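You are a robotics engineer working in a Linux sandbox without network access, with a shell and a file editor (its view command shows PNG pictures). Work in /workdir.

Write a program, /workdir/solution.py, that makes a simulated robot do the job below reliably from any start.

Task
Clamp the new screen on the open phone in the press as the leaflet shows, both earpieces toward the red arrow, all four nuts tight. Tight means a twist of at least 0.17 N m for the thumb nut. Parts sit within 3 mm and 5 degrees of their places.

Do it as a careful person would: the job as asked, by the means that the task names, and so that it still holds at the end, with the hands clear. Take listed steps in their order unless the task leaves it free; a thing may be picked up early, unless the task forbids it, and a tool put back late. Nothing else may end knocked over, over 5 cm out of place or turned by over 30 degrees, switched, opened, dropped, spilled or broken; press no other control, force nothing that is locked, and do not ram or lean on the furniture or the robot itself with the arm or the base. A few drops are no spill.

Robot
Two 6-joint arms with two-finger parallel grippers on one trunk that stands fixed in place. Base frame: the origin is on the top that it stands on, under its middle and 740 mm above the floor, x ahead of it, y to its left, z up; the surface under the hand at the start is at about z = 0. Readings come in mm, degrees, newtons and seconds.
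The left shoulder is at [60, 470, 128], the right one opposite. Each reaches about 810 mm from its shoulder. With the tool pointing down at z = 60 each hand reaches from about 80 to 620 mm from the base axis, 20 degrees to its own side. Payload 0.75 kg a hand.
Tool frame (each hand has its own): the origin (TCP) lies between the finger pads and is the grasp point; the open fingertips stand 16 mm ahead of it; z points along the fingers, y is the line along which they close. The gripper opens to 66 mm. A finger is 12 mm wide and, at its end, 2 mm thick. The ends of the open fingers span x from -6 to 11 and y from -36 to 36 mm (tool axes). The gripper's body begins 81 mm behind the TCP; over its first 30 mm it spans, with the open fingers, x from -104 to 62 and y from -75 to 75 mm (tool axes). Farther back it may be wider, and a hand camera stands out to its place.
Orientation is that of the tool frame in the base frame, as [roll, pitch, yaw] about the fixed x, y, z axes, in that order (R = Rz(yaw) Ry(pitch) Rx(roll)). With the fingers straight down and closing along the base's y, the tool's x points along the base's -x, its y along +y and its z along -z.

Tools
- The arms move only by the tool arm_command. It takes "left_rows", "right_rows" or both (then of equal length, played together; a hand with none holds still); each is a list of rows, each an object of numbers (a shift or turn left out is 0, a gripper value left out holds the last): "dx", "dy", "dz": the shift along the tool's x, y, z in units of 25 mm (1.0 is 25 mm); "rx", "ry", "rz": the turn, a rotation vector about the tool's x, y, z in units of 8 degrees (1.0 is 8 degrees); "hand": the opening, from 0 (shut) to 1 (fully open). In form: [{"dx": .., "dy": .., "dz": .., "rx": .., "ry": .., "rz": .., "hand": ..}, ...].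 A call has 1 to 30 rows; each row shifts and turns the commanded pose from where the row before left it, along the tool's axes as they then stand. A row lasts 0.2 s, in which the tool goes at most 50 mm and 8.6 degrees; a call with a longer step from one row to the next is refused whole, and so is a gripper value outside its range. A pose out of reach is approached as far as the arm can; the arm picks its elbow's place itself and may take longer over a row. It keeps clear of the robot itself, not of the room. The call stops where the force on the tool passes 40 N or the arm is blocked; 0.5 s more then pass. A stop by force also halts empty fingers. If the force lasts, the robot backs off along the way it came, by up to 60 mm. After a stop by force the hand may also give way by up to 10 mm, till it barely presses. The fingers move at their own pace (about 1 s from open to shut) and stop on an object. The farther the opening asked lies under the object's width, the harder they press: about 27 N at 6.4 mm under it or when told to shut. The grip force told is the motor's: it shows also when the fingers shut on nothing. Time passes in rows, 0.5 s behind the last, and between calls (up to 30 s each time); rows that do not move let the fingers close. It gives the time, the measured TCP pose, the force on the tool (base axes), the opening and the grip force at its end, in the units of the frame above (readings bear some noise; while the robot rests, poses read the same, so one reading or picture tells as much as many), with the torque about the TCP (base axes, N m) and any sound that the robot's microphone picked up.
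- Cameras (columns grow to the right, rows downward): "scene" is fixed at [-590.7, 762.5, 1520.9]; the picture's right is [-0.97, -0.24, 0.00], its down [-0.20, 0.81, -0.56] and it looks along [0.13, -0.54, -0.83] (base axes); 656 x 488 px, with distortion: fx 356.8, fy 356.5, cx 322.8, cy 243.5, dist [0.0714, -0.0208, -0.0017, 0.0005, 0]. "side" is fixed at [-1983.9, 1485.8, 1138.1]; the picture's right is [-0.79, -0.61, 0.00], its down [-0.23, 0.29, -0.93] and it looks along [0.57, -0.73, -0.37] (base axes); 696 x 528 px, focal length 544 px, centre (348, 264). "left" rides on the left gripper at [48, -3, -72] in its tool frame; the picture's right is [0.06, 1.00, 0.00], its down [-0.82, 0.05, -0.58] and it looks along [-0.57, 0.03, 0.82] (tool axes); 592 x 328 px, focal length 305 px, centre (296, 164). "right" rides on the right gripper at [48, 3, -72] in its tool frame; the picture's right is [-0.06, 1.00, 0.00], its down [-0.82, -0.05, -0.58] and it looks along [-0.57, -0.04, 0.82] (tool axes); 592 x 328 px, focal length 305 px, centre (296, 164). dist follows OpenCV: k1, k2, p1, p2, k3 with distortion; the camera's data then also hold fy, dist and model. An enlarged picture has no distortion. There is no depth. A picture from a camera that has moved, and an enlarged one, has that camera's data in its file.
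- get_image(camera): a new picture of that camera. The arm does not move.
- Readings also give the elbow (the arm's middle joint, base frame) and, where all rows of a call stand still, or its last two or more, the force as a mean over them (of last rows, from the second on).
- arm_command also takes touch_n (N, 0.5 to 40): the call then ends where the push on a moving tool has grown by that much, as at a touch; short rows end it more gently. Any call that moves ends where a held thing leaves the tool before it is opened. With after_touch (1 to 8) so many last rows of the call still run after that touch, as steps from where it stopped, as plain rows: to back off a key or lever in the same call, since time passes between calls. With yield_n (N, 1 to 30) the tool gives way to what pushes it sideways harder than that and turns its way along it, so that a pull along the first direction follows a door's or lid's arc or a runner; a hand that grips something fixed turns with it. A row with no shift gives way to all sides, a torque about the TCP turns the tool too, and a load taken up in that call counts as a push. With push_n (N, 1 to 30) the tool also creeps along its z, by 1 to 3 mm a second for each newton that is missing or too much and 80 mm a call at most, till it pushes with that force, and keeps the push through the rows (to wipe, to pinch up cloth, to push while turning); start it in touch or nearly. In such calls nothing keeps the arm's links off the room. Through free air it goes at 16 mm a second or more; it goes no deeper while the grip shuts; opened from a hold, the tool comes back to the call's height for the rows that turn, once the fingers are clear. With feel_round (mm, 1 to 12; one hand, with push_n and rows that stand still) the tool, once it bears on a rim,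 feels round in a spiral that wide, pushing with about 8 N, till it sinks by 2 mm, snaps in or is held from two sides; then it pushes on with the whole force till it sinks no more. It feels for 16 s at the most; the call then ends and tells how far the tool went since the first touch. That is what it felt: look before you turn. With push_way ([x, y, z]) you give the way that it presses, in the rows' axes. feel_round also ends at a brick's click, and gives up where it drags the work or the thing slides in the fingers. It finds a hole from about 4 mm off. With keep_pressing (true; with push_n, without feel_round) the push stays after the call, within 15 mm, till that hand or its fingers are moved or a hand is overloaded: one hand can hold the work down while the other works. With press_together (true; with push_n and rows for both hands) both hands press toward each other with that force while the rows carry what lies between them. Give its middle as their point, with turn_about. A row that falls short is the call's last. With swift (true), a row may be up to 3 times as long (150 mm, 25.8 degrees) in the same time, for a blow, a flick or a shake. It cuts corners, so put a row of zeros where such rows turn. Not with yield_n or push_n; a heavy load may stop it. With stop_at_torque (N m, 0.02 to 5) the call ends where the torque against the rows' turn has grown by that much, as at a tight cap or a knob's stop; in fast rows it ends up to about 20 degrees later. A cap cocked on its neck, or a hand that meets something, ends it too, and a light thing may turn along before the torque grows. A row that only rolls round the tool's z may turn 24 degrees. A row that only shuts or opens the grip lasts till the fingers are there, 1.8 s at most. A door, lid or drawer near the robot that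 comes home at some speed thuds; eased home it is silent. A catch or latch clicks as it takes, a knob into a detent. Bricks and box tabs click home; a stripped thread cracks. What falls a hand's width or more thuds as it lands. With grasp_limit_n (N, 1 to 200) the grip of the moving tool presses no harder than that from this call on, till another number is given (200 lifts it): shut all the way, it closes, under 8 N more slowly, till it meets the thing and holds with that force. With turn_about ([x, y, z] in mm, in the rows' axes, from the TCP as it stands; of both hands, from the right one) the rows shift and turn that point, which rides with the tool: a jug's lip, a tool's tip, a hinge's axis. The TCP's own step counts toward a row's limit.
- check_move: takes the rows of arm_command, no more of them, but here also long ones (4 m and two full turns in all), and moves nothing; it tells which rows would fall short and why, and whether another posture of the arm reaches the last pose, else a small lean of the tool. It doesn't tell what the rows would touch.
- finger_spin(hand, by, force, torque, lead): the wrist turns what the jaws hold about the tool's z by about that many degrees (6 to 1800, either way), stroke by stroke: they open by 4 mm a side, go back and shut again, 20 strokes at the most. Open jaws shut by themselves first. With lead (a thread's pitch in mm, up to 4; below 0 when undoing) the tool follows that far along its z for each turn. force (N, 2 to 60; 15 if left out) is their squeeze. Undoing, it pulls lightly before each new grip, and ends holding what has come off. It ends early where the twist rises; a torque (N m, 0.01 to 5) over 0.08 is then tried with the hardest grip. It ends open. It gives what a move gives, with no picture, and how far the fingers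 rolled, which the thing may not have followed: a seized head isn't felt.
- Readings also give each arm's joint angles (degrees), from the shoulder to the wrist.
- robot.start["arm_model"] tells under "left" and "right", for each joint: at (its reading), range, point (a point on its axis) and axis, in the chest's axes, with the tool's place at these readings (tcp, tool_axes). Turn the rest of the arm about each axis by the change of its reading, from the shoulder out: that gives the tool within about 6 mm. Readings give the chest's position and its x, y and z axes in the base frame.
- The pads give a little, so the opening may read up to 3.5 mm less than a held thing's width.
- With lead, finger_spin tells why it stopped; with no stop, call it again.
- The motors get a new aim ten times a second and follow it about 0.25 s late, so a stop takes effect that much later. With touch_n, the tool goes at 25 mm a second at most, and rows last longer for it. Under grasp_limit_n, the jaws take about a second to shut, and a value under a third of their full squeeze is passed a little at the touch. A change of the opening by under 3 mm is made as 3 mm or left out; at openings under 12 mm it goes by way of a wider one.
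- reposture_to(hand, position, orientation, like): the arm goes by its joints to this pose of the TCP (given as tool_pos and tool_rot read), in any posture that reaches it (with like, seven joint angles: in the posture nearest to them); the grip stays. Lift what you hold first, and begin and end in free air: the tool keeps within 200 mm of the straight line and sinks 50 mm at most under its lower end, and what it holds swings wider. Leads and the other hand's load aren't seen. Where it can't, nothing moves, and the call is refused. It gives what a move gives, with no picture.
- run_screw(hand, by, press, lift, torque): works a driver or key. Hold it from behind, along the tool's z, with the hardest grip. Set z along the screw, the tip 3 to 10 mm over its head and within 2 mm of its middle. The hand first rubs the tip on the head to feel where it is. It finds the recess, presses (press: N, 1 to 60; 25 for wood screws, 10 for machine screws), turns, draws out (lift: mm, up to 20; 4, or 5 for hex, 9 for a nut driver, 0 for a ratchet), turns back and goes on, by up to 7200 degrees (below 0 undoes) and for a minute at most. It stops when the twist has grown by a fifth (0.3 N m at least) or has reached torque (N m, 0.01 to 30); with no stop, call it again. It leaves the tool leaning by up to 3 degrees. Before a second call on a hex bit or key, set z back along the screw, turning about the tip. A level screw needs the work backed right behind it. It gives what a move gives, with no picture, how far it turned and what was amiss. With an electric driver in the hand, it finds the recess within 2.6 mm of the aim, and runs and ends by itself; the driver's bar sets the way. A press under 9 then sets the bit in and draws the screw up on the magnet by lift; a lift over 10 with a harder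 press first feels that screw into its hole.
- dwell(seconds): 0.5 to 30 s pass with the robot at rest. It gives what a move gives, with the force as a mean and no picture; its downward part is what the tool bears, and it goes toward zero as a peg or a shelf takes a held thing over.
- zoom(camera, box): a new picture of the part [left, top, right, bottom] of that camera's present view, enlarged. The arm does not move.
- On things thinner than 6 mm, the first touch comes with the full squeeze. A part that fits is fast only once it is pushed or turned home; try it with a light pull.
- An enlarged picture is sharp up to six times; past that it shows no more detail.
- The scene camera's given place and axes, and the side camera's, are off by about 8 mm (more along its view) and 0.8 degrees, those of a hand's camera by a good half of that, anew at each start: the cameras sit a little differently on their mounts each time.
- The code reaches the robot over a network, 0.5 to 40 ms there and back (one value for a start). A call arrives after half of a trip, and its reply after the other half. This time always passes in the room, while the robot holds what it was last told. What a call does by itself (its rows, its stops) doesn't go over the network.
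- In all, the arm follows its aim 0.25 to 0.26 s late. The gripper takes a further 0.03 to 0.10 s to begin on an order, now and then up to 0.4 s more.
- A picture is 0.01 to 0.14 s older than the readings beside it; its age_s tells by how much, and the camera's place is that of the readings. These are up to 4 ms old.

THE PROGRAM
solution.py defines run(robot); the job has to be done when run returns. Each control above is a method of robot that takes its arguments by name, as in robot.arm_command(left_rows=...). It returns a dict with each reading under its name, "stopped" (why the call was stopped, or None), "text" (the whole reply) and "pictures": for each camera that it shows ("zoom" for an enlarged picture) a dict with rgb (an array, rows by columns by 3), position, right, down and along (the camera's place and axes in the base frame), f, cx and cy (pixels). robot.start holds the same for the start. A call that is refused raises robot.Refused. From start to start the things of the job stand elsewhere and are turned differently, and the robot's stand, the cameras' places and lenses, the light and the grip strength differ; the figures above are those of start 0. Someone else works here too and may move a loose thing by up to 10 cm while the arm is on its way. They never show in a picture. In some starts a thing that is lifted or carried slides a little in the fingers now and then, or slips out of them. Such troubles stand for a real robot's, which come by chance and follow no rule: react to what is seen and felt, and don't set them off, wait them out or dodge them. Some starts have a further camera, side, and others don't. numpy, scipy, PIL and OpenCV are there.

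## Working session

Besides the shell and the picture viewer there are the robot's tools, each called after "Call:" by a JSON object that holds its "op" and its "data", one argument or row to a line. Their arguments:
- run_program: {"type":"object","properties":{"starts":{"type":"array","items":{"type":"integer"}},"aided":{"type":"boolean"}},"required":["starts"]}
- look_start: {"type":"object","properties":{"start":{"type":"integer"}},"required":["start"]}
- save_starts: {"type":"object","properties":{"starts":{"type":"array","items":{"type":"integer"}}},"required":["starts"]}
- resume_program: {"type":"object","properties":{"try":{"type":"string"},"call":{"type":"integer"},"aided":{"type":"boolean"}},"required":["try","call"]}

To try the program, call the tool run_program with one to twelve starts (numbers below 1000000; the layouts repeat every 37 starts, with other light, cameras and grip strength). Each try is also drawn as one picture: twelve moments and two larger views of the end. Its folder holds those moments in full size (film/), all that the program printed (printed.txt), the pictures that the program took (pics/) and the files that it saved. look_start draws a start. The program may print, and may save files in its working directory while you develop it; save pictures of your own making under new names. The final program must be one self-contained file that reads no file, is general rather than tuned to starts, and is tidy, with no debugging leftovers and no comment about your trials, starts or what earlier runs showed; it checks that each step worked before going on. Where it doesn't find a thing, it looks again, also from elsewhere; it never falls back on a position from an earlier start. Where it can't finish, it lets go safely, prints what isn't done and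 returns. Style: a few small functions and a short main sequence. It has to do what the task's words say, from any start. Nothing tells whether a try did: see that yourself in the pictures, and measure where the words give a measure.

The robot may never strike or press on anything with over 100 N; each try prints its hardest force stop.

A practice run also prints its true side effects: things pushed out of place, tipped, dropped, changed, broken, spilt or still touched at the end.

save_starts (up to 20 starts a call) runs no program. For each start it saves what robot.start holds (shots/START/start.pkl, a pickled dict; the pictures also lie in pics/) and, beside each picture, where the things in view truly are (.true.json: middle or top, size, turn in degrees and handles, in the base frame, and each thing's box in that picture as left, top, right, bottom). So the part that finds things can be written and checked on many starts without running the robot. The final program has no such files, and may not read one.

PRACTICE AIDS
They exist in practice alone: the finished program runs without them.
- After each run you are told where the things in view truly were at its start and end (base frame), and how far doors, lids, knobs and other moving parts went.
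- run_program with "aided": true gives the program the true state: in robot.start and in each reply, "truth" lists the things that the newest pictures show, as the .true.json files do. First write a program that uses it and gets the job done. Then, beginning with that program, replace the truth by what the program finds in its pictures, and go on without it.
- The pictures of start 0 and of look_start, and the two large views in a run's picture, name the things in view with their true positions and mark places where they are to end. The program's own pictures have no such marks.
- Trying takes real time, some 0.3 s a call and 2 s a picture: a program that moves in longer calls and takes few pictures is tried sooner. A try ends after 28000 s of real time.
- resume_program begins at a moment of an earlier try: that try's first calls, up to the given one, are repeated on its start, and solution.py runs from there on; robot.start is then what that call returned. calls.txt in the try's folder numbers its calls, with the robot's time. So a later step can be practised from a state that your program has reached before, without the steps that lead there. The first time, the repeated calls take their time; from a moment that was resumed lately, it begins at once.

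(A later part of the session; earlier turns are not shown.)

```bash
cd /workdir; for s in 0 2; do echo "== $s"; grep -a "CATCH\|TOTAL\|^TQ\|UNDO\|FWD\|CLAMPED" runs/027_start$s/out.txt | cut -c1-260; done
```

```text
== 0
CATCH 93.0 [185.0, -94.0, 75.0] [0.8, 3.9, 16.9]
TOTAL start 164 yaw -71.0 [185.0, -94.0, 74.0] 0 corr -1 flats 3 h 10.94 768.6
TOTAL down 1796 yaw 97.0 [185.0, -94.0, 70.0] 0 corr -3 flats 1 h 6.40 853.7
CATCH 57.0 [185.0, -18.0, 75.0] [1.7, 8.5, 16.4]
TOTAL start 165 yaw -108.0 [185.0, -18.0, 74.0] 0 corr 1 flats -2 h 10.95 899.0
TOTAL down 1803 yaw 54.0 [185.0, -18.0, 70.0] 0 corr 2 flats 1 h 6.40 987.4
CATCH -176.0 [251.0, -18.0, 75.0] [4.8, 8.4, 12.5]
TOTAL start 168 yaw 16.0 [251.0, -18.0, 74.0] 0 corr -1 flats 2 h 10.93 1078.5
TOTAL down 1797 yaw -173.0 [251.0, -18.0, 70.0] 0 corr -2 flats 1 h 6.40 1165.3
CATCH -152.0 [251.0, -94.0, 75.0] [2.4, 3.8, 16.7]
TOTAL start 173 yaw 35.0 [251.0, -94.0, 74.0] 0 corr -0 flats -21 h 10.92 1288.7
TOTAL down 1803 yaw -155.0 [251.0, -94.0, 70.0] 0 corr 4 flats 0 h 6.40 1378.3
TQ 9:0.00 18:0.03 27:0.01 36:-0.04 45:0.01 54:0.01 63:-0.01 72:0.00 81:0.03 90:0.04 op 22.2 22.2 False
TOTAL tight 1886 yaw 7.0 [185.0, -94.0, 70.0] 0 corr 0 flats 1 h 6.15 1397.9
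TQ 9:0.04 18:0.06 27:0.05 35:0.06 44:0.06 54:0.07 63:0.06 72:0.05 81:0.10 89:0.09 op 22.2 22.2 False
TOTAL tight 1886 yaw 98.0 [251.0, -18.0, 70.0] 0 corr -0 flats 0 h 6.15 1428.9
TQ 9:0.07 17:0.11 26:0.11 35:0.11 44:0.05 54:-0.01 62:0.08 71:0.09 80:0.10 90:0.00 op 22.2 22.2 False
TOTAL tight 1893 yaw 115.0 [251.0, -94.0, 70.0] 0 corr 0 flats 0 h 6.15 1455.7
TQ 9:0.08 18:0.05 27:0.14 35:0.08 45:0.08 54:0.07 63:0.02 72:0.06 80:0.07 89:0.05 op 22.2 22.2 False
TOTAL tight 1892 yaw -35.0 [185.0, -18.0, 70.0] 0 corr -0 flats 0 h 6.15 1483.8
TQ 9:0.01 18:0.05 26:0.08 35:0.03 44:0.08 54:0.04 63:0.01 72:0.03 81:0.02 90:0.00 op 22.2 22.2 False
TOTAL tight 1976 yaw -83.0 [185.0, -94.0, 69.0] 0 corr 0 flats 1 h 5.90 1511.1
TQ 9:0.06 18:0.00 27:0.09 36:0.00 44:0.06 54:0.02 63:0.00 72:0.07 81:-0.01 90:0.00 op 22.2 22.2 False
TOTAL tight 1976 yaw 8.0 [251.0, -18.0, 69.0] 0 corr 0 flats 1 h 5.90 1532.0
TQ 9:0.12 18:0.12 27:0.08 35:0.11 45:0.03 54:0.09 63:0.13 72:0.00 80:0.12 90:-0.02 op 22.2 22.2 False
TOTAL tight 1983 yaw 25.0 [251.0, -94.0, 69.0] 0 corr 0 flats 0 h 5.90 1552.8
TQ 8:0.05 18:0.03 27:0.01 36:0.00 45:0.02 54:0.02 63:0.05 72:-0.03 81:0.04 90:0.03 op 22.2 22.2 False
TOTAL tight 1982 yaw -125.0 [185.0, -18.0, 69.0] 0 corr 0 flats 1 h 5.90 1578.8
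TQ 9:0.06 18:0.06 26:0.02 36:0.06 44:0.09 53:0.06 62:0.11 71:0.09 81:0.06 90:0.02 op 22.2 22.2 False
TOTAL tight 2065 yaw -172.0 [185.0, -94.0, 69.0] 0 corr -1 flats 0 h 5.65 1606.0
TQ 8:0.12 18:0.04 26:0.07 35:0.14 44:0.12 53:0.11 62:0.03 71:0.13 80:0.11 89:0.12 op 22.2 22.2 False
TOTAL tight 2065 yaw -81.0 [251.0, -18.0, 69.0] 0 corr -0 flats 1 h 5.66 1626.7
TQ 9:0.05 18:0.13 27:0.09 36:0.10 45:0.12 54:0.03 62:0.10 71:0.19 80:0.13 89:0.14 op 22.2 22.2 False
TOTAL tight 2072 yaw -64.0 [251.0, -94.0, 69.0] 0 corr -0 flats 0 h 5.66 1647.7
TQ 9:0.01 18:0.01 27:0.01 35:0.09 45:0.03 54:0.06 63:0.12 72:0.03 81:0.02 89:0.16 op 22.2 22.2 False
TOTAL tight 2072 yaw 145.0 [185.0, -18.0, 69.0] 0 corr 1 flats 1 h 5.66 1676.4
TQ 8:0.13 18:0.14 27:0.10 36:0.08 45:0.07 54:0.04 63:0.12 71:0.03 81:0.10 90:0.04 op 22.7 22.7 False
TOTAL tight 2145 yaw 108.0 [185.0, -94.0, 69.0] 0 corr -10 flats -10 h 5.40 1703.6
TQ 8:0.13 17:0.14 26:0.14 35:0.21 43:0.14 52:0.19 61:0.26 68:0.22 76:0.26 83:0.27 90:0.29 op 22.2 22.2 False
TOTAL tight 2152 yaw -168.0 [251.0, -18.0, 69.0] 0 corr -3 flats -2 h 5.41 1724.7
TQ 9:0.15 17:0.16 26:0.14 35:0.19 44:0.15 53:0.11 62:0.25 69:0.25 76:0.29 83:0.31 89:0.27 op 22.7 22.6 False
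TOTAL tight 2155 yaw -147.0 [251.0, -94.0, 69.0] 0 corr -6 flats -5 h 5.41 1746.1
TQ 9:0.04 18:0.08 26:0.10 36:0.09 45:0.08 53:0.03 63:0.10 71:0.12 80:0.05 89:0.09 op 22.2 22.2 False
TOTAL tight 2161 yaw 56.0 [185.0, -18.0, 69.0] 0 corr -0 flats 1 h 5.41 1774.4
TQ 8:0.21 16:0.17 25:0.27 32:0.25 39:0.29 46:0.19 54:0.29 61:0.19 70:0.31 76:0.19 84:0.16 94:0.26 op 22.2 22.2 False
TOTAL tight 2221 yaw 32.0 [185.0, -94.0, 69.0] 0 corr -18 flats -10 h 5.40 1810.1
TQ 8:0.13 18:0.13 26:0.19 35:0.20 43:0.26 50:0.29 56:0.37 61:0.32 67:0.13 76:0.31 81:0.49 84:0.50 86:0.40 op 22.6 23.0 False
TOTAL tight 2215 yaw 129.0 [251.0, -18.0, 69.0] 0 corr -23 flats -9 h 5.40 1841.4
TQ 8:0.05 17:0.13 27:0.18 35:0.03 44:0.22 52:0.28 58:0.22 67:0.25 73:0.38 78:0.40 82:0.34 88:0.27 op 22.2 22.2 False
TOTAL tight 2200 yaw 168.0 [251.0, -94.0, 69.0] 0 corr -43 flats -3 h 5.40 1864.7
TQ 9:0.01 18:0.00 26:0.14 35:0.13 45:0.07 53:0.09 62:0.06 71:0.18 80:0.27 87:0.13 op 22.2 22.2 False
TOTAL tight 2246 yaw -29.0 [185.0, -18.0, 69.0] 0 corr -2 flats -1 h 5.40 1891.2
TQ 8:0.18 17:-0.01 26:0.23 34:0.18 43:0.05 52:0.26 59:0.12 67:0.51 op 22.4 22.9 True
TOTAL tight 2237 yaw 16.0 [185.0, -94.0, 69.0] 0 corr -51 flats -10 h 5.40 1917.3
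TQ 8:0.26 14:0.49 17:0.49 19:0.50 22:0.49 op 22.7 23.4 True
TOTAL tight 2215 yaw 129.0 [251.0, -18.0, 69.0] 0 corr -22 flats -8 h 5.40 1948.6
TQ 8:0.33 13:0.33 19:0.34 24:0.30 30:0.39 35:0.38 39:0.35 44:0.40 48:0.24 55:0.35 61:0.41 64:0.27 72:0.26 78:0.21 87:0.20 op 22.2 22.9 False
TOTAL tight 2234 yaw 134.0 [251.0, -94.0, 69.0] 0 corr -53 flats -22 h 5.40 1991.5
TQ 8:0.12 17:0.18 26:0.33 31:0.14 40:0.32 46:0.30 52:0.38 56:0.51 op 22.6 22.6 True
TOTAL tight 2282 yaw -65.0 [185.0, -18.0, 69.0] 0 corr -20 flats 2 h 5.40 2025.1
TQ 8:0.21 16:0.25 23:0.37 28:0.19 37:0.26 44:0.28 50:0.45 53:0.47 55:0.53 op 22.6 23.4 True
TOTAL tight 2245 yaw 8.0 [185.0, -94.0, 69.0] 0 corr -47 flats -6 h 5.40 2054.3
TQ 8:0.12 16:0.52 op 22.4 22.7 True
TOTAL tight 2215 yaw 129.0 [251.0, -18.0, 69.0] 0 corr -16 flats -1 h 5.40 2080.8
TQ 7:0.42 11:0.40 15:0.39 19:0.42 23:0.42 27:0.30 33:0.46 op 22.2 23.0 True
TOTAL tight 2241 yaw 127.0 [251.0, -94.0, 69.0] 0 corr -26 flats -8 h 5.40 2120.4
TQ 8:0.19 16:0.32 22:0.33 28:0.31 34:0.35 39:0.34 44:0.47 47:0.30 53:0.34 58:0.44 61:0.26 68:0.49 op 22.2 22.9 True
TOTAL tight 2324 yaw -107.0 [185.0, -18.0, 68.0] 0 corr -26 flats -0 h 5.40 2154.3
TQ 9:0.13 17:0.16 25:0.57 op 22.9 23.5 True
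TOTAL tight 2244 yaw 9.0 [185.0, -94.0, 69.0] 0 corr -26 flats -9 h 5.40 2183.6
TQ 7:0.49 op 22.2 22.9 True
TOTAL tight 2215 yaw 129.0 [251.0, -18.0, 69.0] 0 corr -7 flats -1 h 5.40 2203.3
TQ 7:0.50 10:0.49 12:0.49 15:0.41 19:0.49 22:0.46 op 22.2 22.9 True
TOTAL tight 2227 yaw 141.0 [251.0, -94.0, 69.0] 0 corr -36 flats -4 h 5.40 2239.4
TQ 7:0.35 12:0.42 16:0.44 19:0.43 23:0.37 27:0.37 op 22.4 23.2 True
TOTAL tight 2322 yaw -105.0 [185.0, -18.0, 68.0] 0 corr -29 flats -7 h 5.40 2267.4
TQ 8:0.16 16:0.47 19:0.49 22:0.46 op 22.7 23.4 True
TOTAL tight 2240 yaw 13.0 [185.0, -94.0, 69.0] 0 corr -26 flats -12 h 5.40 2289.6
TQ 7:0.46 op 22.2 22.9 True
TOTAL tight 2215 yaw 129.0 [251.0, -18.0, 69.0] 0 corr -7 flats -2 h 5.40 2311.9
TQ 8:0.43 11:0.43 14:0.35 20:0.26 27:0.35 33:0.22 41:0.07 49:0.29 56:0.12 65:-0.04 74:0.00 82:0.40 87:0.10 op 22.9 12.6 False
TOTAL tight 2217 yaw 151.0 [251.0, -94.0, 69.0] 0 corr -97 flats 6 h 5.40 2346.8
TQ 8:0.39 12:0.35 17:0.31 23:0.34 28:0.31 34:0.40 op 22.6 23.4 True
TOTAL tight 2306 yaw -89.0 [185.0, -18.0, 69.0] 0 corr -50 flats -6 h 5.40 2369.4
TQ 8:0.23 16:0.20 24:0.14 33:0.09 41:0.47 44:0.49 47:0.40 51:0.44 op 22.4 23.2 True
TOTAL tight 2229 yaw 24.0 [185.0, -94.0, 69.0] 0 corr -62 flats 22 h 5.40 2395.1
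TQ 8:0.17 17:0.23 24:0.24 32:0.27 39:0.31 45:0.30 51:0.34 56:0.33 61:0.43 64:0.64 op 22.2 22.6 True
TOTAL tight 2215 yaw 129.0 [251.0, -18.0, 69.0] 0 corr -64 flats 2 h 5.40 2430.2
TQ 8:0.18 17:0.23 25:0.23 32:0.31 38:0.33 44:0.41 47:0.37 52:0.36 57:0.41 60:0.41 64:0.46 67:0.42 70:0.50 73:0.48 75:0.51 op 22.2 22.4 True
TOTAL tight 2192 yaw 176.0 [251.0, -94.0, 69.0] 0 corr -100 flats 2 h 5.40 2461.0
TQ 7:0.38 12:0.44 15:0.43 18:0.47 21:0.37 25:0.42 28:0.53 op 22.6 22.2 True
TOTAL tight 2276 yaw -59.0 [185.0, -18.0, 69.0] 0 corr -58 flats 4 h 5.40 2487.7
TQ 8:0.23 16:0.21 23:0.34 29:0.30 36:0.28 42:0.36 47:0.19 56:0.22 63:0.47 66:0.47 68:0.41 op 22.4 23.4 True
TOTAL tight 2226 yaw 27.0 [185.0, -94.0, 69.0] 0 corr -71 flats 19 h 5.40 2516.6
TQ 9:0.07 17:0.12 26:0.16 35:0.19 43:0.29 50:0.25 57:0.36 62:0.35 67:0.36 72:0.40 76:0.40 80:0.41 84:0.36 88:0.40 op 22.2 22.2 False
TOTAL tight 2204 yaw 140.0 [251.0, -18.0, 69.0] 0 corr -99 flats -2 h 5.40 2566.0
TQ 9:0.11 18:0.07 26:0.15 35:0.13 44:0.19 53:0.24 60:0.26 67:0.19 76:0.28 82:0.44 85:0.42 89:0.40 op 22.2 22.2 False
TOTAL tight 2187 yaw -179.0 [251.0, -94.0, 69.0] 0 corr -94 flats -2 h 5.40 2594.9
TQ 8:0.13 17:0.19 25:0.25 33:0.26 40:0.36 45:0.31 51:0.34 56:0.42 60:0.34 64:0.45 67:0.44 71:0.40 75:0.43 77:0.53 op 22.6 22.2 True
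TOTAL tight 2269 yaw -52.0 [185.0, -18.0, 69.0] 0 corr -84 flats 4 h 5.40 2637.1
TQ 8:0.17 17:0.17 26:0.20 34:0.20 43:0.15 52:0.21 60:0.29 66:0.36 72:0.12 79:0.53 op 22.2 22.7 True
TOTAL tight 2242 yaw 11.0 [185.0, -94.0, 69.0] 0 corr -63 flats -4 h 5.40 2678.4
TQ 8:0.25 15:0.16 25:0.22 31:0.56 op 22.2 22.6 True
TOTAL tight 2214 yaw 130.0 [251.0, -18.0, 69.0] 0 corr -21 flats 0 h 5.40 2700.6
TQ 8:0.33 13:0.28 20:0.25 27:0.43 30:0.25 38:0.45 41:0.27 48:0.42 51:0.49 54:0.43 56:0.43 60:0.52 op 22.2 22.6 True
TOTAL tight 2226 yaw 142.0 [251.0, -94.0, 69.0] 0 corr -21 flats 0 h 5.40 2727.9
TQ 9:0.14 17:0.10 26:0.23 34:0.21 42:0.30 48:0.24 55:0.48 58:0.24 65:0.41 69:0.43 72:0.38 76:0.42 80:0.41 84:0.45 86:0.53 op 22.7 22.6 True
TOTAL tight 2313 yaw -96.0 [185.0, -18.0, 68.0] 0 corr -42 flats 2 h 5.40 2771.5
TQ 8:0.24 16:0.27 23:0.25 29:0.54 op 22.9 23.4 True
TOTAL tight 2245 yaw 8.0 [185.0, -94.0, 69.0] 0 corr -26 flats -7 h 5.40 2801.6
TQ 9:0.00 17:0.23 23:0.57 op 22.9 22.7 True
TOTAL tight 2215 yaw 129.0 [251.0, -18.0, 69.0] 0 corr -22 flats 1 h 5.40 2821.9
TQ 7:0.49 10:0.45 13:0.45 op 22.6 23.4 True
TOTAL tight 2225 yaw 143.0 [251.0, -94.0, 69.0] 0 corr -14 flats -7 h 5.40 2836.2
TQ 8:0.42 11:0.37 15:0.36 20:0.39 24:0.45 27:0.52 op 22.2 22.6 True
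TOTAL tight 2334 yaw -117.0 [185.0, -18.0, 68.0] 0 corr -6 flats 1 h 5.40 2851.9
TQ 8:0.33 13:0.42 17:0.44 20:0.43 23:0.56 op 22.6 23.4 True
TOTAL tight 2245 yaw 8.0 [185.0, -94.0, 69.0] 0 corr -23 flats -6 h 5.40 2874.2
TQ 7:0.55 op 22.2 22.7 True
TOTAL tight 2215 yaw 129.0 [251.0, -18.0, 69.0] 0 corr -7 flats -0 h 5.40 2887.0
TQ 8:0.36 12:0.48 14:0.49 17:0.48 20:0.47 22:0.50 25:0.41 28:0.44 op 22.7 23.4 True
TOTAL tight 2229 yaw 139.0 [251.0, -94.0, 69.0] 0 corr -24 flats -9 h 5.40 2911.4
TQ 7:0.49 10:0.45 13:0.49 op 22.2 22.9 True
TOTAL tight 2338 yaw -121.0 [185.0, -18.0, 68.0] 0 corr -9 flats -1 h 5.40 2932.3
TQ 8:0.28 14:0.49 16:0.52 op 22.7 22.6 True
TOTAL tight 2245 yaw 8.0 [185.0, -94.0, 69.0] 0 corr -16 flats 0 h 5.40 2952.7
TQ 7:0.52 op 22.2 22.7 True
TOTAL tight 2215 yaw 129.0 [251.0, -18.0, 69.0] 0 corr -7 flats -1 h 5.40 2965.5
TQ 7:0.40 11:0.57 op 22.6 22.4 True
TOTAL tight 2228 yaw 140.0 [251.0, -94.0, 69.0] 0 corr -12 flats 2 h 5.40 2986.6
TQ 7:0.33 13:0.46 op 22.2 23.2 True
TOTAL tight 2341 yaw -124.0 [185.0, -18.0, 68.0] 0 corr -10 flats -5 h 5.40 3000.3
TQ 7:0.46 10:0.49 op 22.2 23.0 True
TOTAL tight 2245 yaw 8.0 [185.0, -94.0, 69.0] 0 corr -10 flats -4 h 5.40 3013.8
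TQ 7:0.47 op 22.2 23.0 True
TOTAL tight 2215 yaw 129.0 [251.0, -18.0, 69.0] 0 corr -7 flats -2 h 5.40 3033.3
TQ 7:0.46 10:0.52 op 22.2 22.9 True
TOTAL tight 2227 yaw 141.0 [251.0, -94.0, 69.0] 0 corr -11 flats -3 h 5.40 3054.1
TQ 7:0.37 op 22.7 23.4 True
TOTAL tight 2343 yaw -126.0 [185.0, -18.0, 68.0] 0 corr -5 flats -5 h 5.40 3074.2
CLAMPED [('press bed', [218.0, -58.0, 21.0], -91.0, 0), ('open phone', [218.0, -58.0, 29.0], -89.0, 0), ('new screen', [219.0, -58.0, 35.0], -89.0, 0), ('press pad', [217.0, -57.0, 40.0], -89.0, 0), ('pressure plate', [218.0, -56.0, 48.0], -91.0, 0), ('guide p
UNDO -0.07 -0.07 -0.08 -0.06 -0.07 -0.1 -0.09 -0.09 -0.11 -0.03 -0.09 -0.03 -0.08 -0.04 -0.07 -0.07 -0.07 -0.06 -0.09 -0.06 op 22.2 q6 -32
FWD 0.08 0.09 0.04 0.07 0.07 0.08 0.05 0.02 0.03 0.02 0.05 0.02 0.02 0.45 0.49 op 22.6 q6 11
TOTAL probe 2215 yaw 129.0 [251.0, -18.0, 69.0] 0 corr -3 flats -5 h 5.40 3111.6
UNDO -0.11 0.03 -0.01 -0.24 -0.12 -0.24 -0.25 -0.17 -0.28 -0.16 -0.26 -0.15 -0.28 -0.11 -0.26 -0.09 -0.28 -0.25 -0.15 -0.29 op 22.2 q6 8
FWD 0.09 0.08 0.12 0.14 0.14 0.25 0.16 0.22 0.2 0.31 0.16 0.32 0.41 0.61 op 22.4 q6 47
TOTAL probe 2245 yaw 8.0 [185.0, -94.0, 69.0] 0 corr -0 flats -4 h 5.40 3154.8
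UNDO -0.05 -0.1 -0.2 -0.28 -0.3 -0.39 -0.38 -0.45 -0.44 -0.39 -0.35 -0.3 -0.35 -0.3 -0.34 -0.28 -0.2 -0.33 -0.29 -0.26 op 22.7 q6 -6
FWD 0.05 0.07 0.18 0.27 0.27 0.35 0.18 0.37 0.25 0.4 0.4 0.4 0.41 0.45 0.39 0.5 op 23.4 q6 39
TOTAL probe 2342 yaw -125.0 [185.0, -18.0, 68.0] 0 corr -8 flats -12 h 5.40 3200.7
UNDO -0.39 -0.36 -0.37 -0.34 -0.38 -0.41 -0.47 -0.38 -0.43 -0.35 -0.43 -0.37 -0.36 -0.39 -0.39 -0.35 -0.33 -0.36 -0.34 -0.38 op 23.0 q6 -15
FWD 0.12 0.1 0.17 0.25 0.35 0.44 0.3 0.41 0.41 0.39 0.46 op 22.7 q6 15
TOTAL probe 2197 yaw 171.0 [251.0, -94.0, 69.0] 0 corr -21 flats -7 h 5.42 3252.6
== 2
CATCH 179.0 [401.0, -94.0, 75.0] [6.4, 6.7, 14.7]
TOTAL start 162 yaw 17.0 [401.0, -94.0, 74.0] 0 corr 1 flats -21 h 10.95 938.5
TOTAL down 1805 yaw 174.0 [401.0, -94.0, 70.0] 0 corr 5 flats 1 h 6.40 1033.1
CATCH -153.0 [335.0, -94.0, 75.0] [12.3, 18.3, 0.4]
TOTAL start 160 yaw 47.0 [335.0, -94.0, 74.0] 0 corr 3 flats -1 h 10.96 1076.3
TOTAL down 1804 yaw -157.0 [335.0, -94.0, 70.0] 0 corr 1 flats 1 h 6.40 1159.6
CATCH -63.0 [335.0, -18.0, 75.0] [-2.2, -4.1, 9.3]
TOTAL start 154 yaw 143.0 [335.0, -18.0, 74.0] 0 corr 1 flats -2 h 10.97 1198.4
TOTAL down 1803 yaw -66.0 [335.0, -18.0, 70.0] 0 corr 3 flats 1 h 6.40 1289.9
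CATCH 61.0 [401.0, -18.0, 75.0] [14.2, 19.5, 18.9]
TOTAL start 152 yaw -91.0 [401.0, -18.0, 74.0] 0 corr -0 flats 2 h 10.97 1349.5
TOTAL down 1797 yaw 64.0 [401.0, -18.0, 70.0] 0 corr -1 flats 1 h 6.40 1450.8
TQ 9:0.04 18:0.00 27:0.08 36:0.03 44:0.07 54:0.02 63:0.04 72:0.06 81:-0.02 90:0.01 op 22.1 22.1 False
TOTAL tight 1894 yaw 113.0 [335.0, -94.0, 70.0] 0 corr 0 flats 1 h 6.15 1474.1
TQ 9:0.06 18:0.02 27:0.07 36:0.07 45:0.06 54:0.00 63:0.07 71:0.03 80:0.09 90:0.05 op 22.1 22.1 False
TOTAL tight 1887 yaw -26.0 [401.0, -18.0, 70.0] 0 corr 0 flats 1 h 6.15 1501.2
TQ 8:0.10 18:0.06 27:0.10 36:0.08 44:0.10 54:0.07 63:0.07 72:0.06 80:0.08 90:0.06 op 22.1 22.1 False
TOTAL tight 1895 yaw 84.0 [401.0, -94.0, 70.0] 0 corr 0 flats 1 h 6.15 1522.4
TQ 8:0.07 17:0.08 27:0.08 36:0.06 45:0.08 53:0.09 63:0.07 71:0.08 80:0.13 90:0.06 op 22.1 22.1 False
TOTAL tight 1892 yaw -155.0 [335.0, -18.0, 70.0] 0 corr -1 flats 1 h 6.15 1546.3
TQ 8:-0.02 17:0.01 26:0.04 36:0.00 45:0.02 53:0.01 63:0.06 72:0.07 80:0.10 90:0.02 op 22.1 22.1 False
TOTAL tight 1984 yaw 23.0 [335.0, -94.0, 69.0] 0 corr 0 flats 1 h 5.90 1567.5
TQ 9:0.08 17:0.08 27:0.04 35:0.09 44:0.01 53:0.04 62:0.05 72:0.04 81:0.08 90:0.07 op 22.1 22.1 False
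TOTAL tight 1977 yaw -116.0 [401.0, -18.0, 69.0] 0 corr 0 flats 2 h 5.90 1600.1
TQ 8:0.01 18:0.07 27:0.06 35:0.06 44:0.08 54:0.02 63:0.03 72:0.09 80:0.06 90:0.03 op 22.1 22.1 False
TOTAL tight 1985 yaw -6.0 [401.0, -94.0, 69.0] 0 corr 0 flats 2 h 5.90 1621.4
TQ 9:0.10 18:0.10 27:0.06 36:0.08 44:0.09 54:0.06 63:0.07 72:0.12 81:0.09 90:0.07 op 22.1 22.1 False
TOTAL tight 1982 yaw 115.0 [335.0, -18.0, 69.0] 0 corr 0 flats 1 h 5.90 1643.8
TQ 9:0.04 18:0.04 27:0.05 36:0.02 45:0.03 54:0.08 62:0.07 72:0.03 81:0.10 90:0.08 op 22.1 22.1 False
TOTAL tight 2073 yaw -66.0 [335.0, -94.0, 69.0] 0 corr -1 flats 1 h 5.65 1665.0
TQ 9:0.11 17:0.10 26:0.05 36:0.03 45:0.09 53:0.06 62:0.08 71:0.12 80:0.11 89:0.10 op 22.1 22.1 False
TOTAL tight 2066 yaw 155.0 [401.0, -18.0, 69.0] 0 corr -0 flats 1 h 5.66 1686.7
TQ 8:0.01 17:0.07 26:0.05 36:0.05 44:0.09 53:0.09 63:0.07 71:0.05 80:0.07 89:0.09 op 22.1 22.1 False
TOTAL tight 2074 yaw -95.0 [401.0, -94.0, 69.0] 0 corr -0 flats 2 h 5.66 1708.2
TQ 9:0.09 17:0.10 26:0.09 36:0.09 44:0.10 53:0.10 62:0.07 71:0.13 80:0.11 89:0.14 op 22.1 22.1 False
TOTAL tight 2072 yaw 25.0 [335.0, -18.0, 69.0] 0 corr 1 flats 1 h 5.66 1729.6
TQ 8:0.09 18:0.09 26:0.06 36:0.10 44:0.10 53:0.11 62:0.11 71:0.10 80:0.14 89:0.15 op 22.1 22.1 False
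TOTAL tight 2163 yaw -156.0 [335.0, -94.0, 69.0] 0 corr 1 flats 2 h 5.40 1751.4
TQ 8:0.17 17:0.16 26:0.13 35:0.14 44:0.20 53:0.16 62:0.14 71:0.13 80:0.20 88:0.17 op 22.1 22.1 False
TOTAL tight 2154 yaw 67.0 [401.0, -18.0, 69.0] 0 corr 0 flats 2 h 5.41 1773.0
TQ 9:0.04 18:0.05 27:0.02 35:0.10 45:0.06 53:0.09 63:0.07 71:0.10 80:0.14 89:0.13 op 22.1 22.1 False
TOTAL tight 2164 yaw 175.0 [401.0, -94.0, 69.0] 0 corr 1 flats 2 h 5.41 1794.5
TQ 9:0.09 17:0.06 27:0.10 36:0.04 45:0.04 54:0.12 63:0.12 71:0.14 80:0.16 90:0.12 op 22.1 22.1 False
TOTAL tight 2161 yaw -64.0 [335.0, -18.0, 69.0] 0 corr -1 flats 1 h 5.41 1816.7
TQ 8:0.12 17:0.12 26:0.20 34:0.25 42:0.20 50:0.23 58:0.22 66:0.14 75:0.21 83:0.23 91:0.31 op 22.1 22.1 False
TOTAL tight 2253 yaw 114.0 [335.0, -94.0, 69.0] 0 corr -1 flats 1 h 5.40 1838.7
TQ 8:0.26 15:0.21 23:0.20 32:0.27 38:0.27 46:0.23 53:0.29 59:0.25 67:0.24 74:0.31 80:0.29 86:0.30 op 22.1 22.1 False
TOTAL tight 2240 yaw -19.0 [401.0, -18.0, 69.0] 0 corr -0 flats 1 h 5.40 1862.0
TQ 8:0.09 17:0.10 27:0.05 35:0.08 45:0.07 53:0.10 63:0.06 71:0.09 80:0.13 89:0.20 op 22.1 22.1 False
TOTAL tight 2253 yaw 86.0 [401.0, -94.0, 69.0] 0 corr -0 flats 2 h 5.40 1883.2
TQ 9:0.06 17:0.05 26:0.09 35:0.11 44:0.16 53:0.13 62:0.13 71:0.22 79:0.25 86:0.30 op 22.1 22.1 False
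TOTAL tight 2247 yaw -150.0 [335.0, -18.0, 69.0] 0 corr -0 flats 1 h 5.40 1905.1
TQ 8:0.28 15:0.31 20:0.30 26:0.39 31:0.34 36:0.41 40:0.41 43:0.48 46:0.60 op 22.1 22.4 True
TOTAL tight 2294 yaw 73.0 [335.0, -94.0, 69.0] 0 corr -5 flats 3 h 5.40 1925.9
TQ 8:0.35 13:0.38 17:0.36 21:0.63 op 22.1 22.4 True
TOTAL tight 2257 yaw -36.0 [401.0, -18.0, 69.0] 0 corr -4 flats 3 h 5.40 1942.2
TQ 8:0.14 17:0.24 25:0.28 31:0.28 38:0.26 45:0.31 51:0.31 56:0.36 61:0.45 64:0.48 67:0.46 69:0.49 72:0.46 74:0.52 op 22.1 22.1 True
TOTAL tight 2323 yaw 16.0 [401.0, -94.0, 69.0] 0 corr -4 flats 4 h 5.40 1964.6
TQ 8:0.31 14:0.34 19:0.40 23:0.38 27:0.34 32:0.42 36:0.43 39:0.45 42:0.48 44:0.45 47:0.44 51:0.51 op 22.1 22.1 True
TOTAL tight 2295 yaw 162.0 [335.0, -18.0, 69.0] 0 corr -3 flats 4 h 5.40 1986.8
TQ 6:0.65 op 22.1 22.4 True
TOTAL tight 2294 yaw 73.0 [335.0, -94.0, 68.0] 0 corr -6 flats 2 h 5.40 2000.9
TQ 7:0.53 op 22.1 22.4 True
TOTAL tight 2257 yaw -36.0 [401.0, -18.0, 69.0] 0 corr -7 flats 2 h 5.40 2022.4
TQ 7:0.56 op 22.4 22.4 True
TOTAL tight 2324 yaw 15.0 [401.0, -94.0, 69.0] 0 corr -6 flats 4 h 5.40 2035.9
TQ 7:0.53 op 22.4 22.1 True
TOTAL tight 2296 yaw 161.0 [335.0, -18.0, 69.0] 0 corr -6 flats 4 h 5.40 2051.6
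CLAMPED [('press bed', [369.0, -57.0, 21.0], 90.0, 0), ('open phone', [368.0, -57.0, 29.0], -90.0, 0), ('new screen', [368.0, -58.0, 34.0], -90.0, 0), ('press pad', [368.0, -58.0, 40.0], -90.0, 0), ('pressure plate', [368.0, -55.0, 48.0], -90.0, 0), ('guide pi
UNDO -0.22 -0.15 -0.15 -0.17 -0.13 -0.13 -0.12 -0.16 -0.12 -0.16 -0.12 -0.08 -0.15 -0.14 -0.08 -0.14 -0.09 -0.07 -0.09 -0.08 op 22.1 q6 -39
FWD 0.14 0.06 0.13 0.08 0.15 0.11 0.08 0.16 0.2 0.19 0.11 0.12 0.23 0.28 0.43 0.63 op 22.4 q6 6
TOTAL probe 2294 yaw 73.0 [335.0, -94.0, 68.0] 0 corr -6 flats -3 h 5.40 2089.9
UNDO -0.39 -0.38 -0.37 -0.35 -0.34 -0.39 -0.33 -0.35 -0.29 -0.3 -0.32 -0.33 -0.32 -0.31 -0.26 -0.25 -0.22 -0.28 -0.25 -0.26 op 22.4 q6 12
FWD 0.2 0.37 0.35 0.34 0.35 0.32 0.36 0.4 0.38 0.46 op 22.1 q6 39
TOTAL probe 2279 yaw 178.0 [335.0, -18.0, 69.0] 0 corr -5 flats -1 h 5.43 2124.2
UNDO -0.11 -0.08 -0.13 -0.08 -0.09 -0.04 -0.09 -0.09 -0.11 -0.11 -0.08 -0.07 -0.08 -0.03 -0.08 -0.06 -0.06 -0.07 -0.11 -0.06 op 22.1 q6 -20
FWD 0.03 0.04 0.03 0.08 0.12 0.11 0.1 0.06 0.04 0.08 0.08 0.09 0.11 0.34 0.5 op 22.1 q6 22
TOTAL probe 2257 yaw -36.0 [401.0, -18.0, 69.0] 0 corr -3 flats -1 h 5.40 2163.2
UNDO -0.44 -0.51 -0.51 -0.44 -0.43 -0.48 -0.48 -0.37 -0.46 -0.35 -0.34 -0.42 -0.34 -0.34 -0.35 -0.42 -0.34 -0.27 -0.32 -0.3 op 22.4 q6 -32
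FWD 0.11 0.22 0.39 0.37 0.34 0.4 0.46 op 22.1 q6 -15
TOTAL probe 2298 yaw 41.0 [401.0, -94.0, 69.0] 0 corr -5 flats -1 h 5.46 2197.7
```

```bash
cd /workdir; for r in runs/02[2-5]_*; do echo "== $r"; grep -a "CATCH\|TOTAL\|UNDO\|FWD" $r/out.txt | cut -c1-250 | head -44; done | head -90
```

```text
== runs/022_start16
== runs/023_start16
FWD 0.42 0.6 op 22.4 q6 10.588937813105408
UNDO 0.06 -0.11 -0.12 -0.28 -0.36 -0.3 -0.33 -0.32 -0.31 -0.31 -0.18 -0.25 -0.23 -0.11 op 22.0 q6 -14.012170593512138
FWD 0.21 0.29 0.28 0.37 0.37 0.44 0.58 op 22.4 q6 10.694877954898853
UNDO -0.15 -0.24 -0.25 -0.35 -0.34 -0.37 -0.38 -0.29 -0.28 -0.28 op 22.0 q6 -8.029756864923328
UNDO -0.1 -0.08 -0.1 op 22.0 q6 -68.16097202845513
UNDO -0.36 -0.35 -0.35 -0.33 -0.35 -0.3 -0.27 -0.26 -0.21 -0.11 op 22.0 q6 -14.907614034362563
== runs/024_start16
TOTAL A depth -4.96 yaw -31.0 corr 30 [('late', [218.0, -5.0])] 1452.7
TOTAL B depth -1.74 yaw 165.0 corr 0 [('late', [218.0, -5.0])] 1544.0
TOTAL C depth -1.81 yaw 139.0 corr 0 [('late', [218.0, -5.0])] 1581.2
TOTAL D depth -1.70 yaw 30.0 corr 0 [('late', [218.0, -5.0])] 1623.5
TOTAL A depth 0.00 yaw -15.0 corr 1 [('late', [218.0, -5.0])] 1663.6
TOTAL B depth -0.00 yaw -102.0 corr -0 [('late', [218.0, -5.0])] 1685.7
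TOTAL C depth 0.00 yaw -151.0 corr 0 [('late', [218.0, -5.0])] 1707.5
TOTAL D depth -0.01 yaw 142.0 corr -2 [('late', [218.0, -5.0])] 1727.3
TOTAL A depth 0.24 yaw -100.0 corr -22 [('late', [218.0, -5.0])] 1748.5
TOTAL B depth 0.30 yaw 150.0 corr -0 [('late', [218.0, -5.0])] 1769.4
TOTAL C depth 0.25 yaw 118.0 corr -17 [('late', [217.0, -5.0])] 1789.1
TOTAL D depth 0.30 yaw 32.0 corr -0 [('late', [217.0, -5.0])] 1809.5
TOTAL A depth 0.29 yaw -119.0 corr -82 [('late', [217.0, -5.0])] 1829.8
TOTAL B depth 0.49 yaw 82.0 corr -11 [('late', [217.0, -5.0])] 1852.8
TOTAL C depth 0.41 yaw 60.0 corr -37 [('late', [217.0, -5.0])] 1872.4
TOTAL D depth 0.49 yaw -38.0 corr -9 [('late', [217.0, -5.0])] 1891.9
TOTAL A depth 0.66 yaw 107.0 corr -2 [('late', [217.0, -5.0])] 1932.8
UNDO A -0.06 -0.04 -0.08 -0.11 -0.08 -0.11 -0.06 -0.1 op 22.0 q6 -127
FWD A 0.01 0.06 0.01 0.08 0.07 0.04 0.07 0.1 op 22.0 q6 -111
TOTAL B depth 0.66 yaw 18.0 corr -1 [('late', [217.0, -5.0])] 1957.1
UNDO B -0.16 -0.15 -0.12 -0.11 -0.06 -0.1 -0.1 -0.07 op 22.0 q6 -117
FWD B 0.12 0.09 0.16 0.14 0.17 0.16 0.23 0.2 op 22.0 q6 -103
TOTAL C depth 0.67 yaw -31.0 corr -0 [('late', [217.0, -5.0])] 1981.7
UNDO C -0.25 -0.3 -0.24 -0.28 -0.25 -0.24 -0.28 -0.27 op 22.0 q6 -115
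FWD C 0.15 0.26 0.26 0.3 0.28 0.32 0.28 0.36 op 22.0 q6 -102
TOTAL D depth 0.67 yaw -101.0 corr -0 [('late', [217.0, -5.0])] 2006.9
UNDO D -0.28 -0.26 -0.29 -0.24 -0.21 -0.18 -0.22 -0.22 op 22.0 q6 -139
FWD D 0.24 0.27 0.29 0.31 0.32 0.28 0.25 0.33 op 22.0 q6 -125
TOTAL D depth 0.66 yaw -100.0 corr 0 [('late', [217.0, -5.0])] 2032.1
UNDO D -0.26 -0.24 -0.25 -0.21 -0.22 -0.2 -0.2 -0.24 op 22.0 q6 -141
FWD D 0.22 0.27 0.24 0.28 0.27 0.27 0.3 0.33 0.33 0.31 0.26 0.3 0.33 0.32 0.33 0.35 op 22.0 q6 -111
TOTAL A depth 0.66 yaw 107.0 corr 0 [('late', [217.0, -5.0])] 2062.3
UNDO A -0.08 -0.11 -0.06 -0.11 -0.03 -0.09 -0.08 -0.06 op 22.0 q6 -126
FWD A 0.08 0.05 0.06 0.08 0.09 0.07 0.09 0.06 op 22.0 q6 -111
TOTAL B depth 0.66 yaw 18.0 corr 1 [('late', [217.0, -5.0])] 2086.3
UNDO B -0.13 -0.12 -0.1 -0.1 -0.09 -0.03 -0.05 -0.05 op 22.0 q6 -117
FWD B 0.12 0.08 0.11 0.1 0.11 0.11 0.16 0.2 op 22.0 q6 -103
TOTAL C depth 0.66 yaw -29.0 corr -1 [('late', [217.0, -5.0])] 2110.1
UNDO C -0.22 -0.28 -0.31 -0.28 -0.29 -0.21 -0.25 -0.24 op 22.0 q6 -117
FWD C 0.28 0.27 0.28 0.3 0.28 0.34 0.34 0.34 op 22.0 q6 -103
TOTAL A depth 0.66 yaw 108.0 corr -1 [('late', [217.0, -5.0])] 2134.0
TOTAL B depth 0.66 yaw 19.0 corr -0 [('late', [217.0, -5.0])] 2139.5
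TOTAL C depth 0.66 yaw -28.0 corr 0 [('late', [217.0, -5.0])] 2145.0
TOTAL D depth 0.70 yaw -114.0 corr -0 [('late', [217.0, -5.0])] 2150.4
== runs/025_start16
CATCH -90.0 [185.0, -44.0, 75.0] [-2.5, 6.4, 7.7]
TOTAL first 172 yaw 98.0 [185.0, -44.0, 74.0] corr -0 228.3
TOTAL down 2070 yaw 0.0 [185.0, -44.0, 69.0] corr 1 321.8
FWD 0.08 0.08 0.07 0.07 0.12 0.08 0.08 0.07 0.06 0.1 0.07 0.07 0.1 0.09 0.06 0.11 0.14 0.2 0.2 0.26 0.31 0.34 0.38 0.55 op 22.2 q6 -47 [-2.2, 5.0, -0.5]
TOTAL stop 2160 yaw -90.0 [185.0, -44.0, 69.0] corr -4 347.0
UNDO -0.27 -0.31 -0.27 -0.27 -0.28 -0.3 -0.22 -0.23 -0.2 -0.16 -0.16 -0.15 -0.08 -0.1 -0.08 -0.09 op 22.0 q6 8 [-2.2, 7.4, -0.1]
UNDO -0.08 -0.04 -0.02 -0.06 op 22.0 q6 -32 [-1.1, 7.4, 0.0]
FWD 0.04 0.05 0.07 0.04 0.06 0.07 0.05 0.08 0.06 0.08 0.06 0.12 0.15 0.2 0.26 0.27 0.3 0.34 0.48 op 22.2 q6 42 [0.9, -3.8, 0.3]
TOTAL again 2160 yaw -90.0 [185.0, -44.0, 69.0] corr -2 383.7
CATCH 91.0 [185.0, 32.0, 75.0] [3.3, 10.5, 15.6]
TOTAL first 160 yaw -69.0 [185.0, 32.0, 74.0] corr -1 440.7
TOTAL down 2066 yaw -175.0 [185.0, 32.0, 69.0] corr -3 533.7
FWD 0.04 0.04 0.03 0.06 0.01 0.03 0.06 0.03 0.04 0.06 0.05 0.05 0.08 0.06 0.09 0.04 0.09 0.11 0.17 0.17 0.22 0.28 op 22.0 q6 -47 [-0.6, -3.7, -0.6]
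TOTAL stop 2152 yaw 99.0 [185.0, 32.0, 69.0] corr -1 557.4
UNDO -0.32 -0.26 -0.25 -0.22 -0.21 -0.18 -0.16 -0.11 -0.13 -0.09 -0.03 -0.03 -0.04 -0.11 -0.03 -0.02 op 22.0 q6 11 [-3.0, -13.0, -1.6]
UNDO -0.07 -0.05 -0.01 -0.07 op 22.0 q6 -29 [-2.9, -9.5, -0.6]
FWD 0.05 0.07 0.05 0.07 0.06 0.04 0.06 0.08 0.07 0.09 0.1 0.06 0.09 0.08 0.14 0.21 0.21 0.24 0.3 0.26 0.49 op 22.2 q6 52 [2.2, 2.3, -1.2]
TOTAL again 2160 yaw 91.0 [185.0, 32.0, 69.0] corr -2 595.0
CATCH -31.0 [251.0, 32.0, 75.0] [2.0, 2.3, 8.8]
TOTAL first 178 yaw 151.0 [251.0, 32.0, 74.0] corr 1 634.2
TOTAL down 2069 yaw 60.0 [251.0, 32.0, 69.0] corr -0 721.9
FWD 0.07 0.04 0.05 0.05 0.03 0.1 0.04 0.06 0.07 0.11 0.07 0.04 0.08 0.07 0.04 0.08 0.1 0.18 0.17 0.27 0.27 0.32 0.3 0.54 0.55 0.63 0.62 0.48 0.25 0.12 0.27 0.33 0.43 0.57 0.42 1.03 op 21.1 q6 35 [-6.2, -15.3, -0.3]
TOTAL stop 2160 yaw -31.0 [251.0, 32.0, 69.0] corr -50 758.0
UNDO -0.27 -0.3 -0.34 -0.28 -0.31 -0.28 -0.24 -0.24 -0.21 -0.21 -0.17 -0.18 -0.12 -0.06 -0.08 -0.11 op 22.0 q6 -1 [2.9, 7.1, -0.2]
UNDO -0.08 -0.06 -0.04 -0.06 op 22.0 q6 -41 [-2.7, -7.2, 0.3]
FWD 0.06 0.1 0.08 0.07 0.08 0.07 0.09 0.06 0.06 0.06 0.06 0.11 0.13 0.2 0.26 0.31 0.28 0.34 0.49 op 22.2 q6 32 [6.4, 16.2, 1.9]
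TOTAL again 2160 yaw -31.0 [251.0, 32.0, 69.0] corr -2 793.5
CATCH 180.0 [251.0, -44.0, 75.0] [7.0, -17.6, 16.8]
TOTAL first 164 yaw 16.0 [251.0, -44.0, 74.0] corr 0 894.9
TOTAL down 2069 yaw -89.0 [251.0, -44.0, 69.0] corr -1 993.0
FWD 0.07 0.07 0.08 0.07 0.05 0.04 0.05 0.05 0.07 0.11 0.09 0.09 0.09 0.09 0.07 0.09 0.09 0.18 0.21 0.24 0.32 0.33 0.31 0.47 op 22.2 q6 -41 [-8.8, 20.0, -1.2]
TOTAL stop 2161 yaw 179.0 [251.0, -44.0, 69.0] corr -2 1024.2
UNDO -0.3 -0.33 -0.29 -0.34 -0.29 -0.25 -0.27 -0.23 -0.23 -0.19 -0.17 -0.13 -0.12 -0.07 -0.04 -0.08 op 22.0 q6 -29 [5.6, -14.2, 2.5]
UNDO -0.06 -0.08 -0.04 -0.03 op 22.0 q6 -69 [-6.6, 18.7, -4.0]
FWD 0.05 0.07 0.06 0.09 0.06 0.06 0.09 0.04 0.07 0.04 0.07 0.13 0.15 0.19 0.25 0.31 0.32 0.3 0.45 0.61 op 22.4 q6 7 [9.8, -25.7, 7.0]
TOTAL again 2161 yaw 179.0 [251.0, -44.0, 69.0] corr -6 1060.6
```

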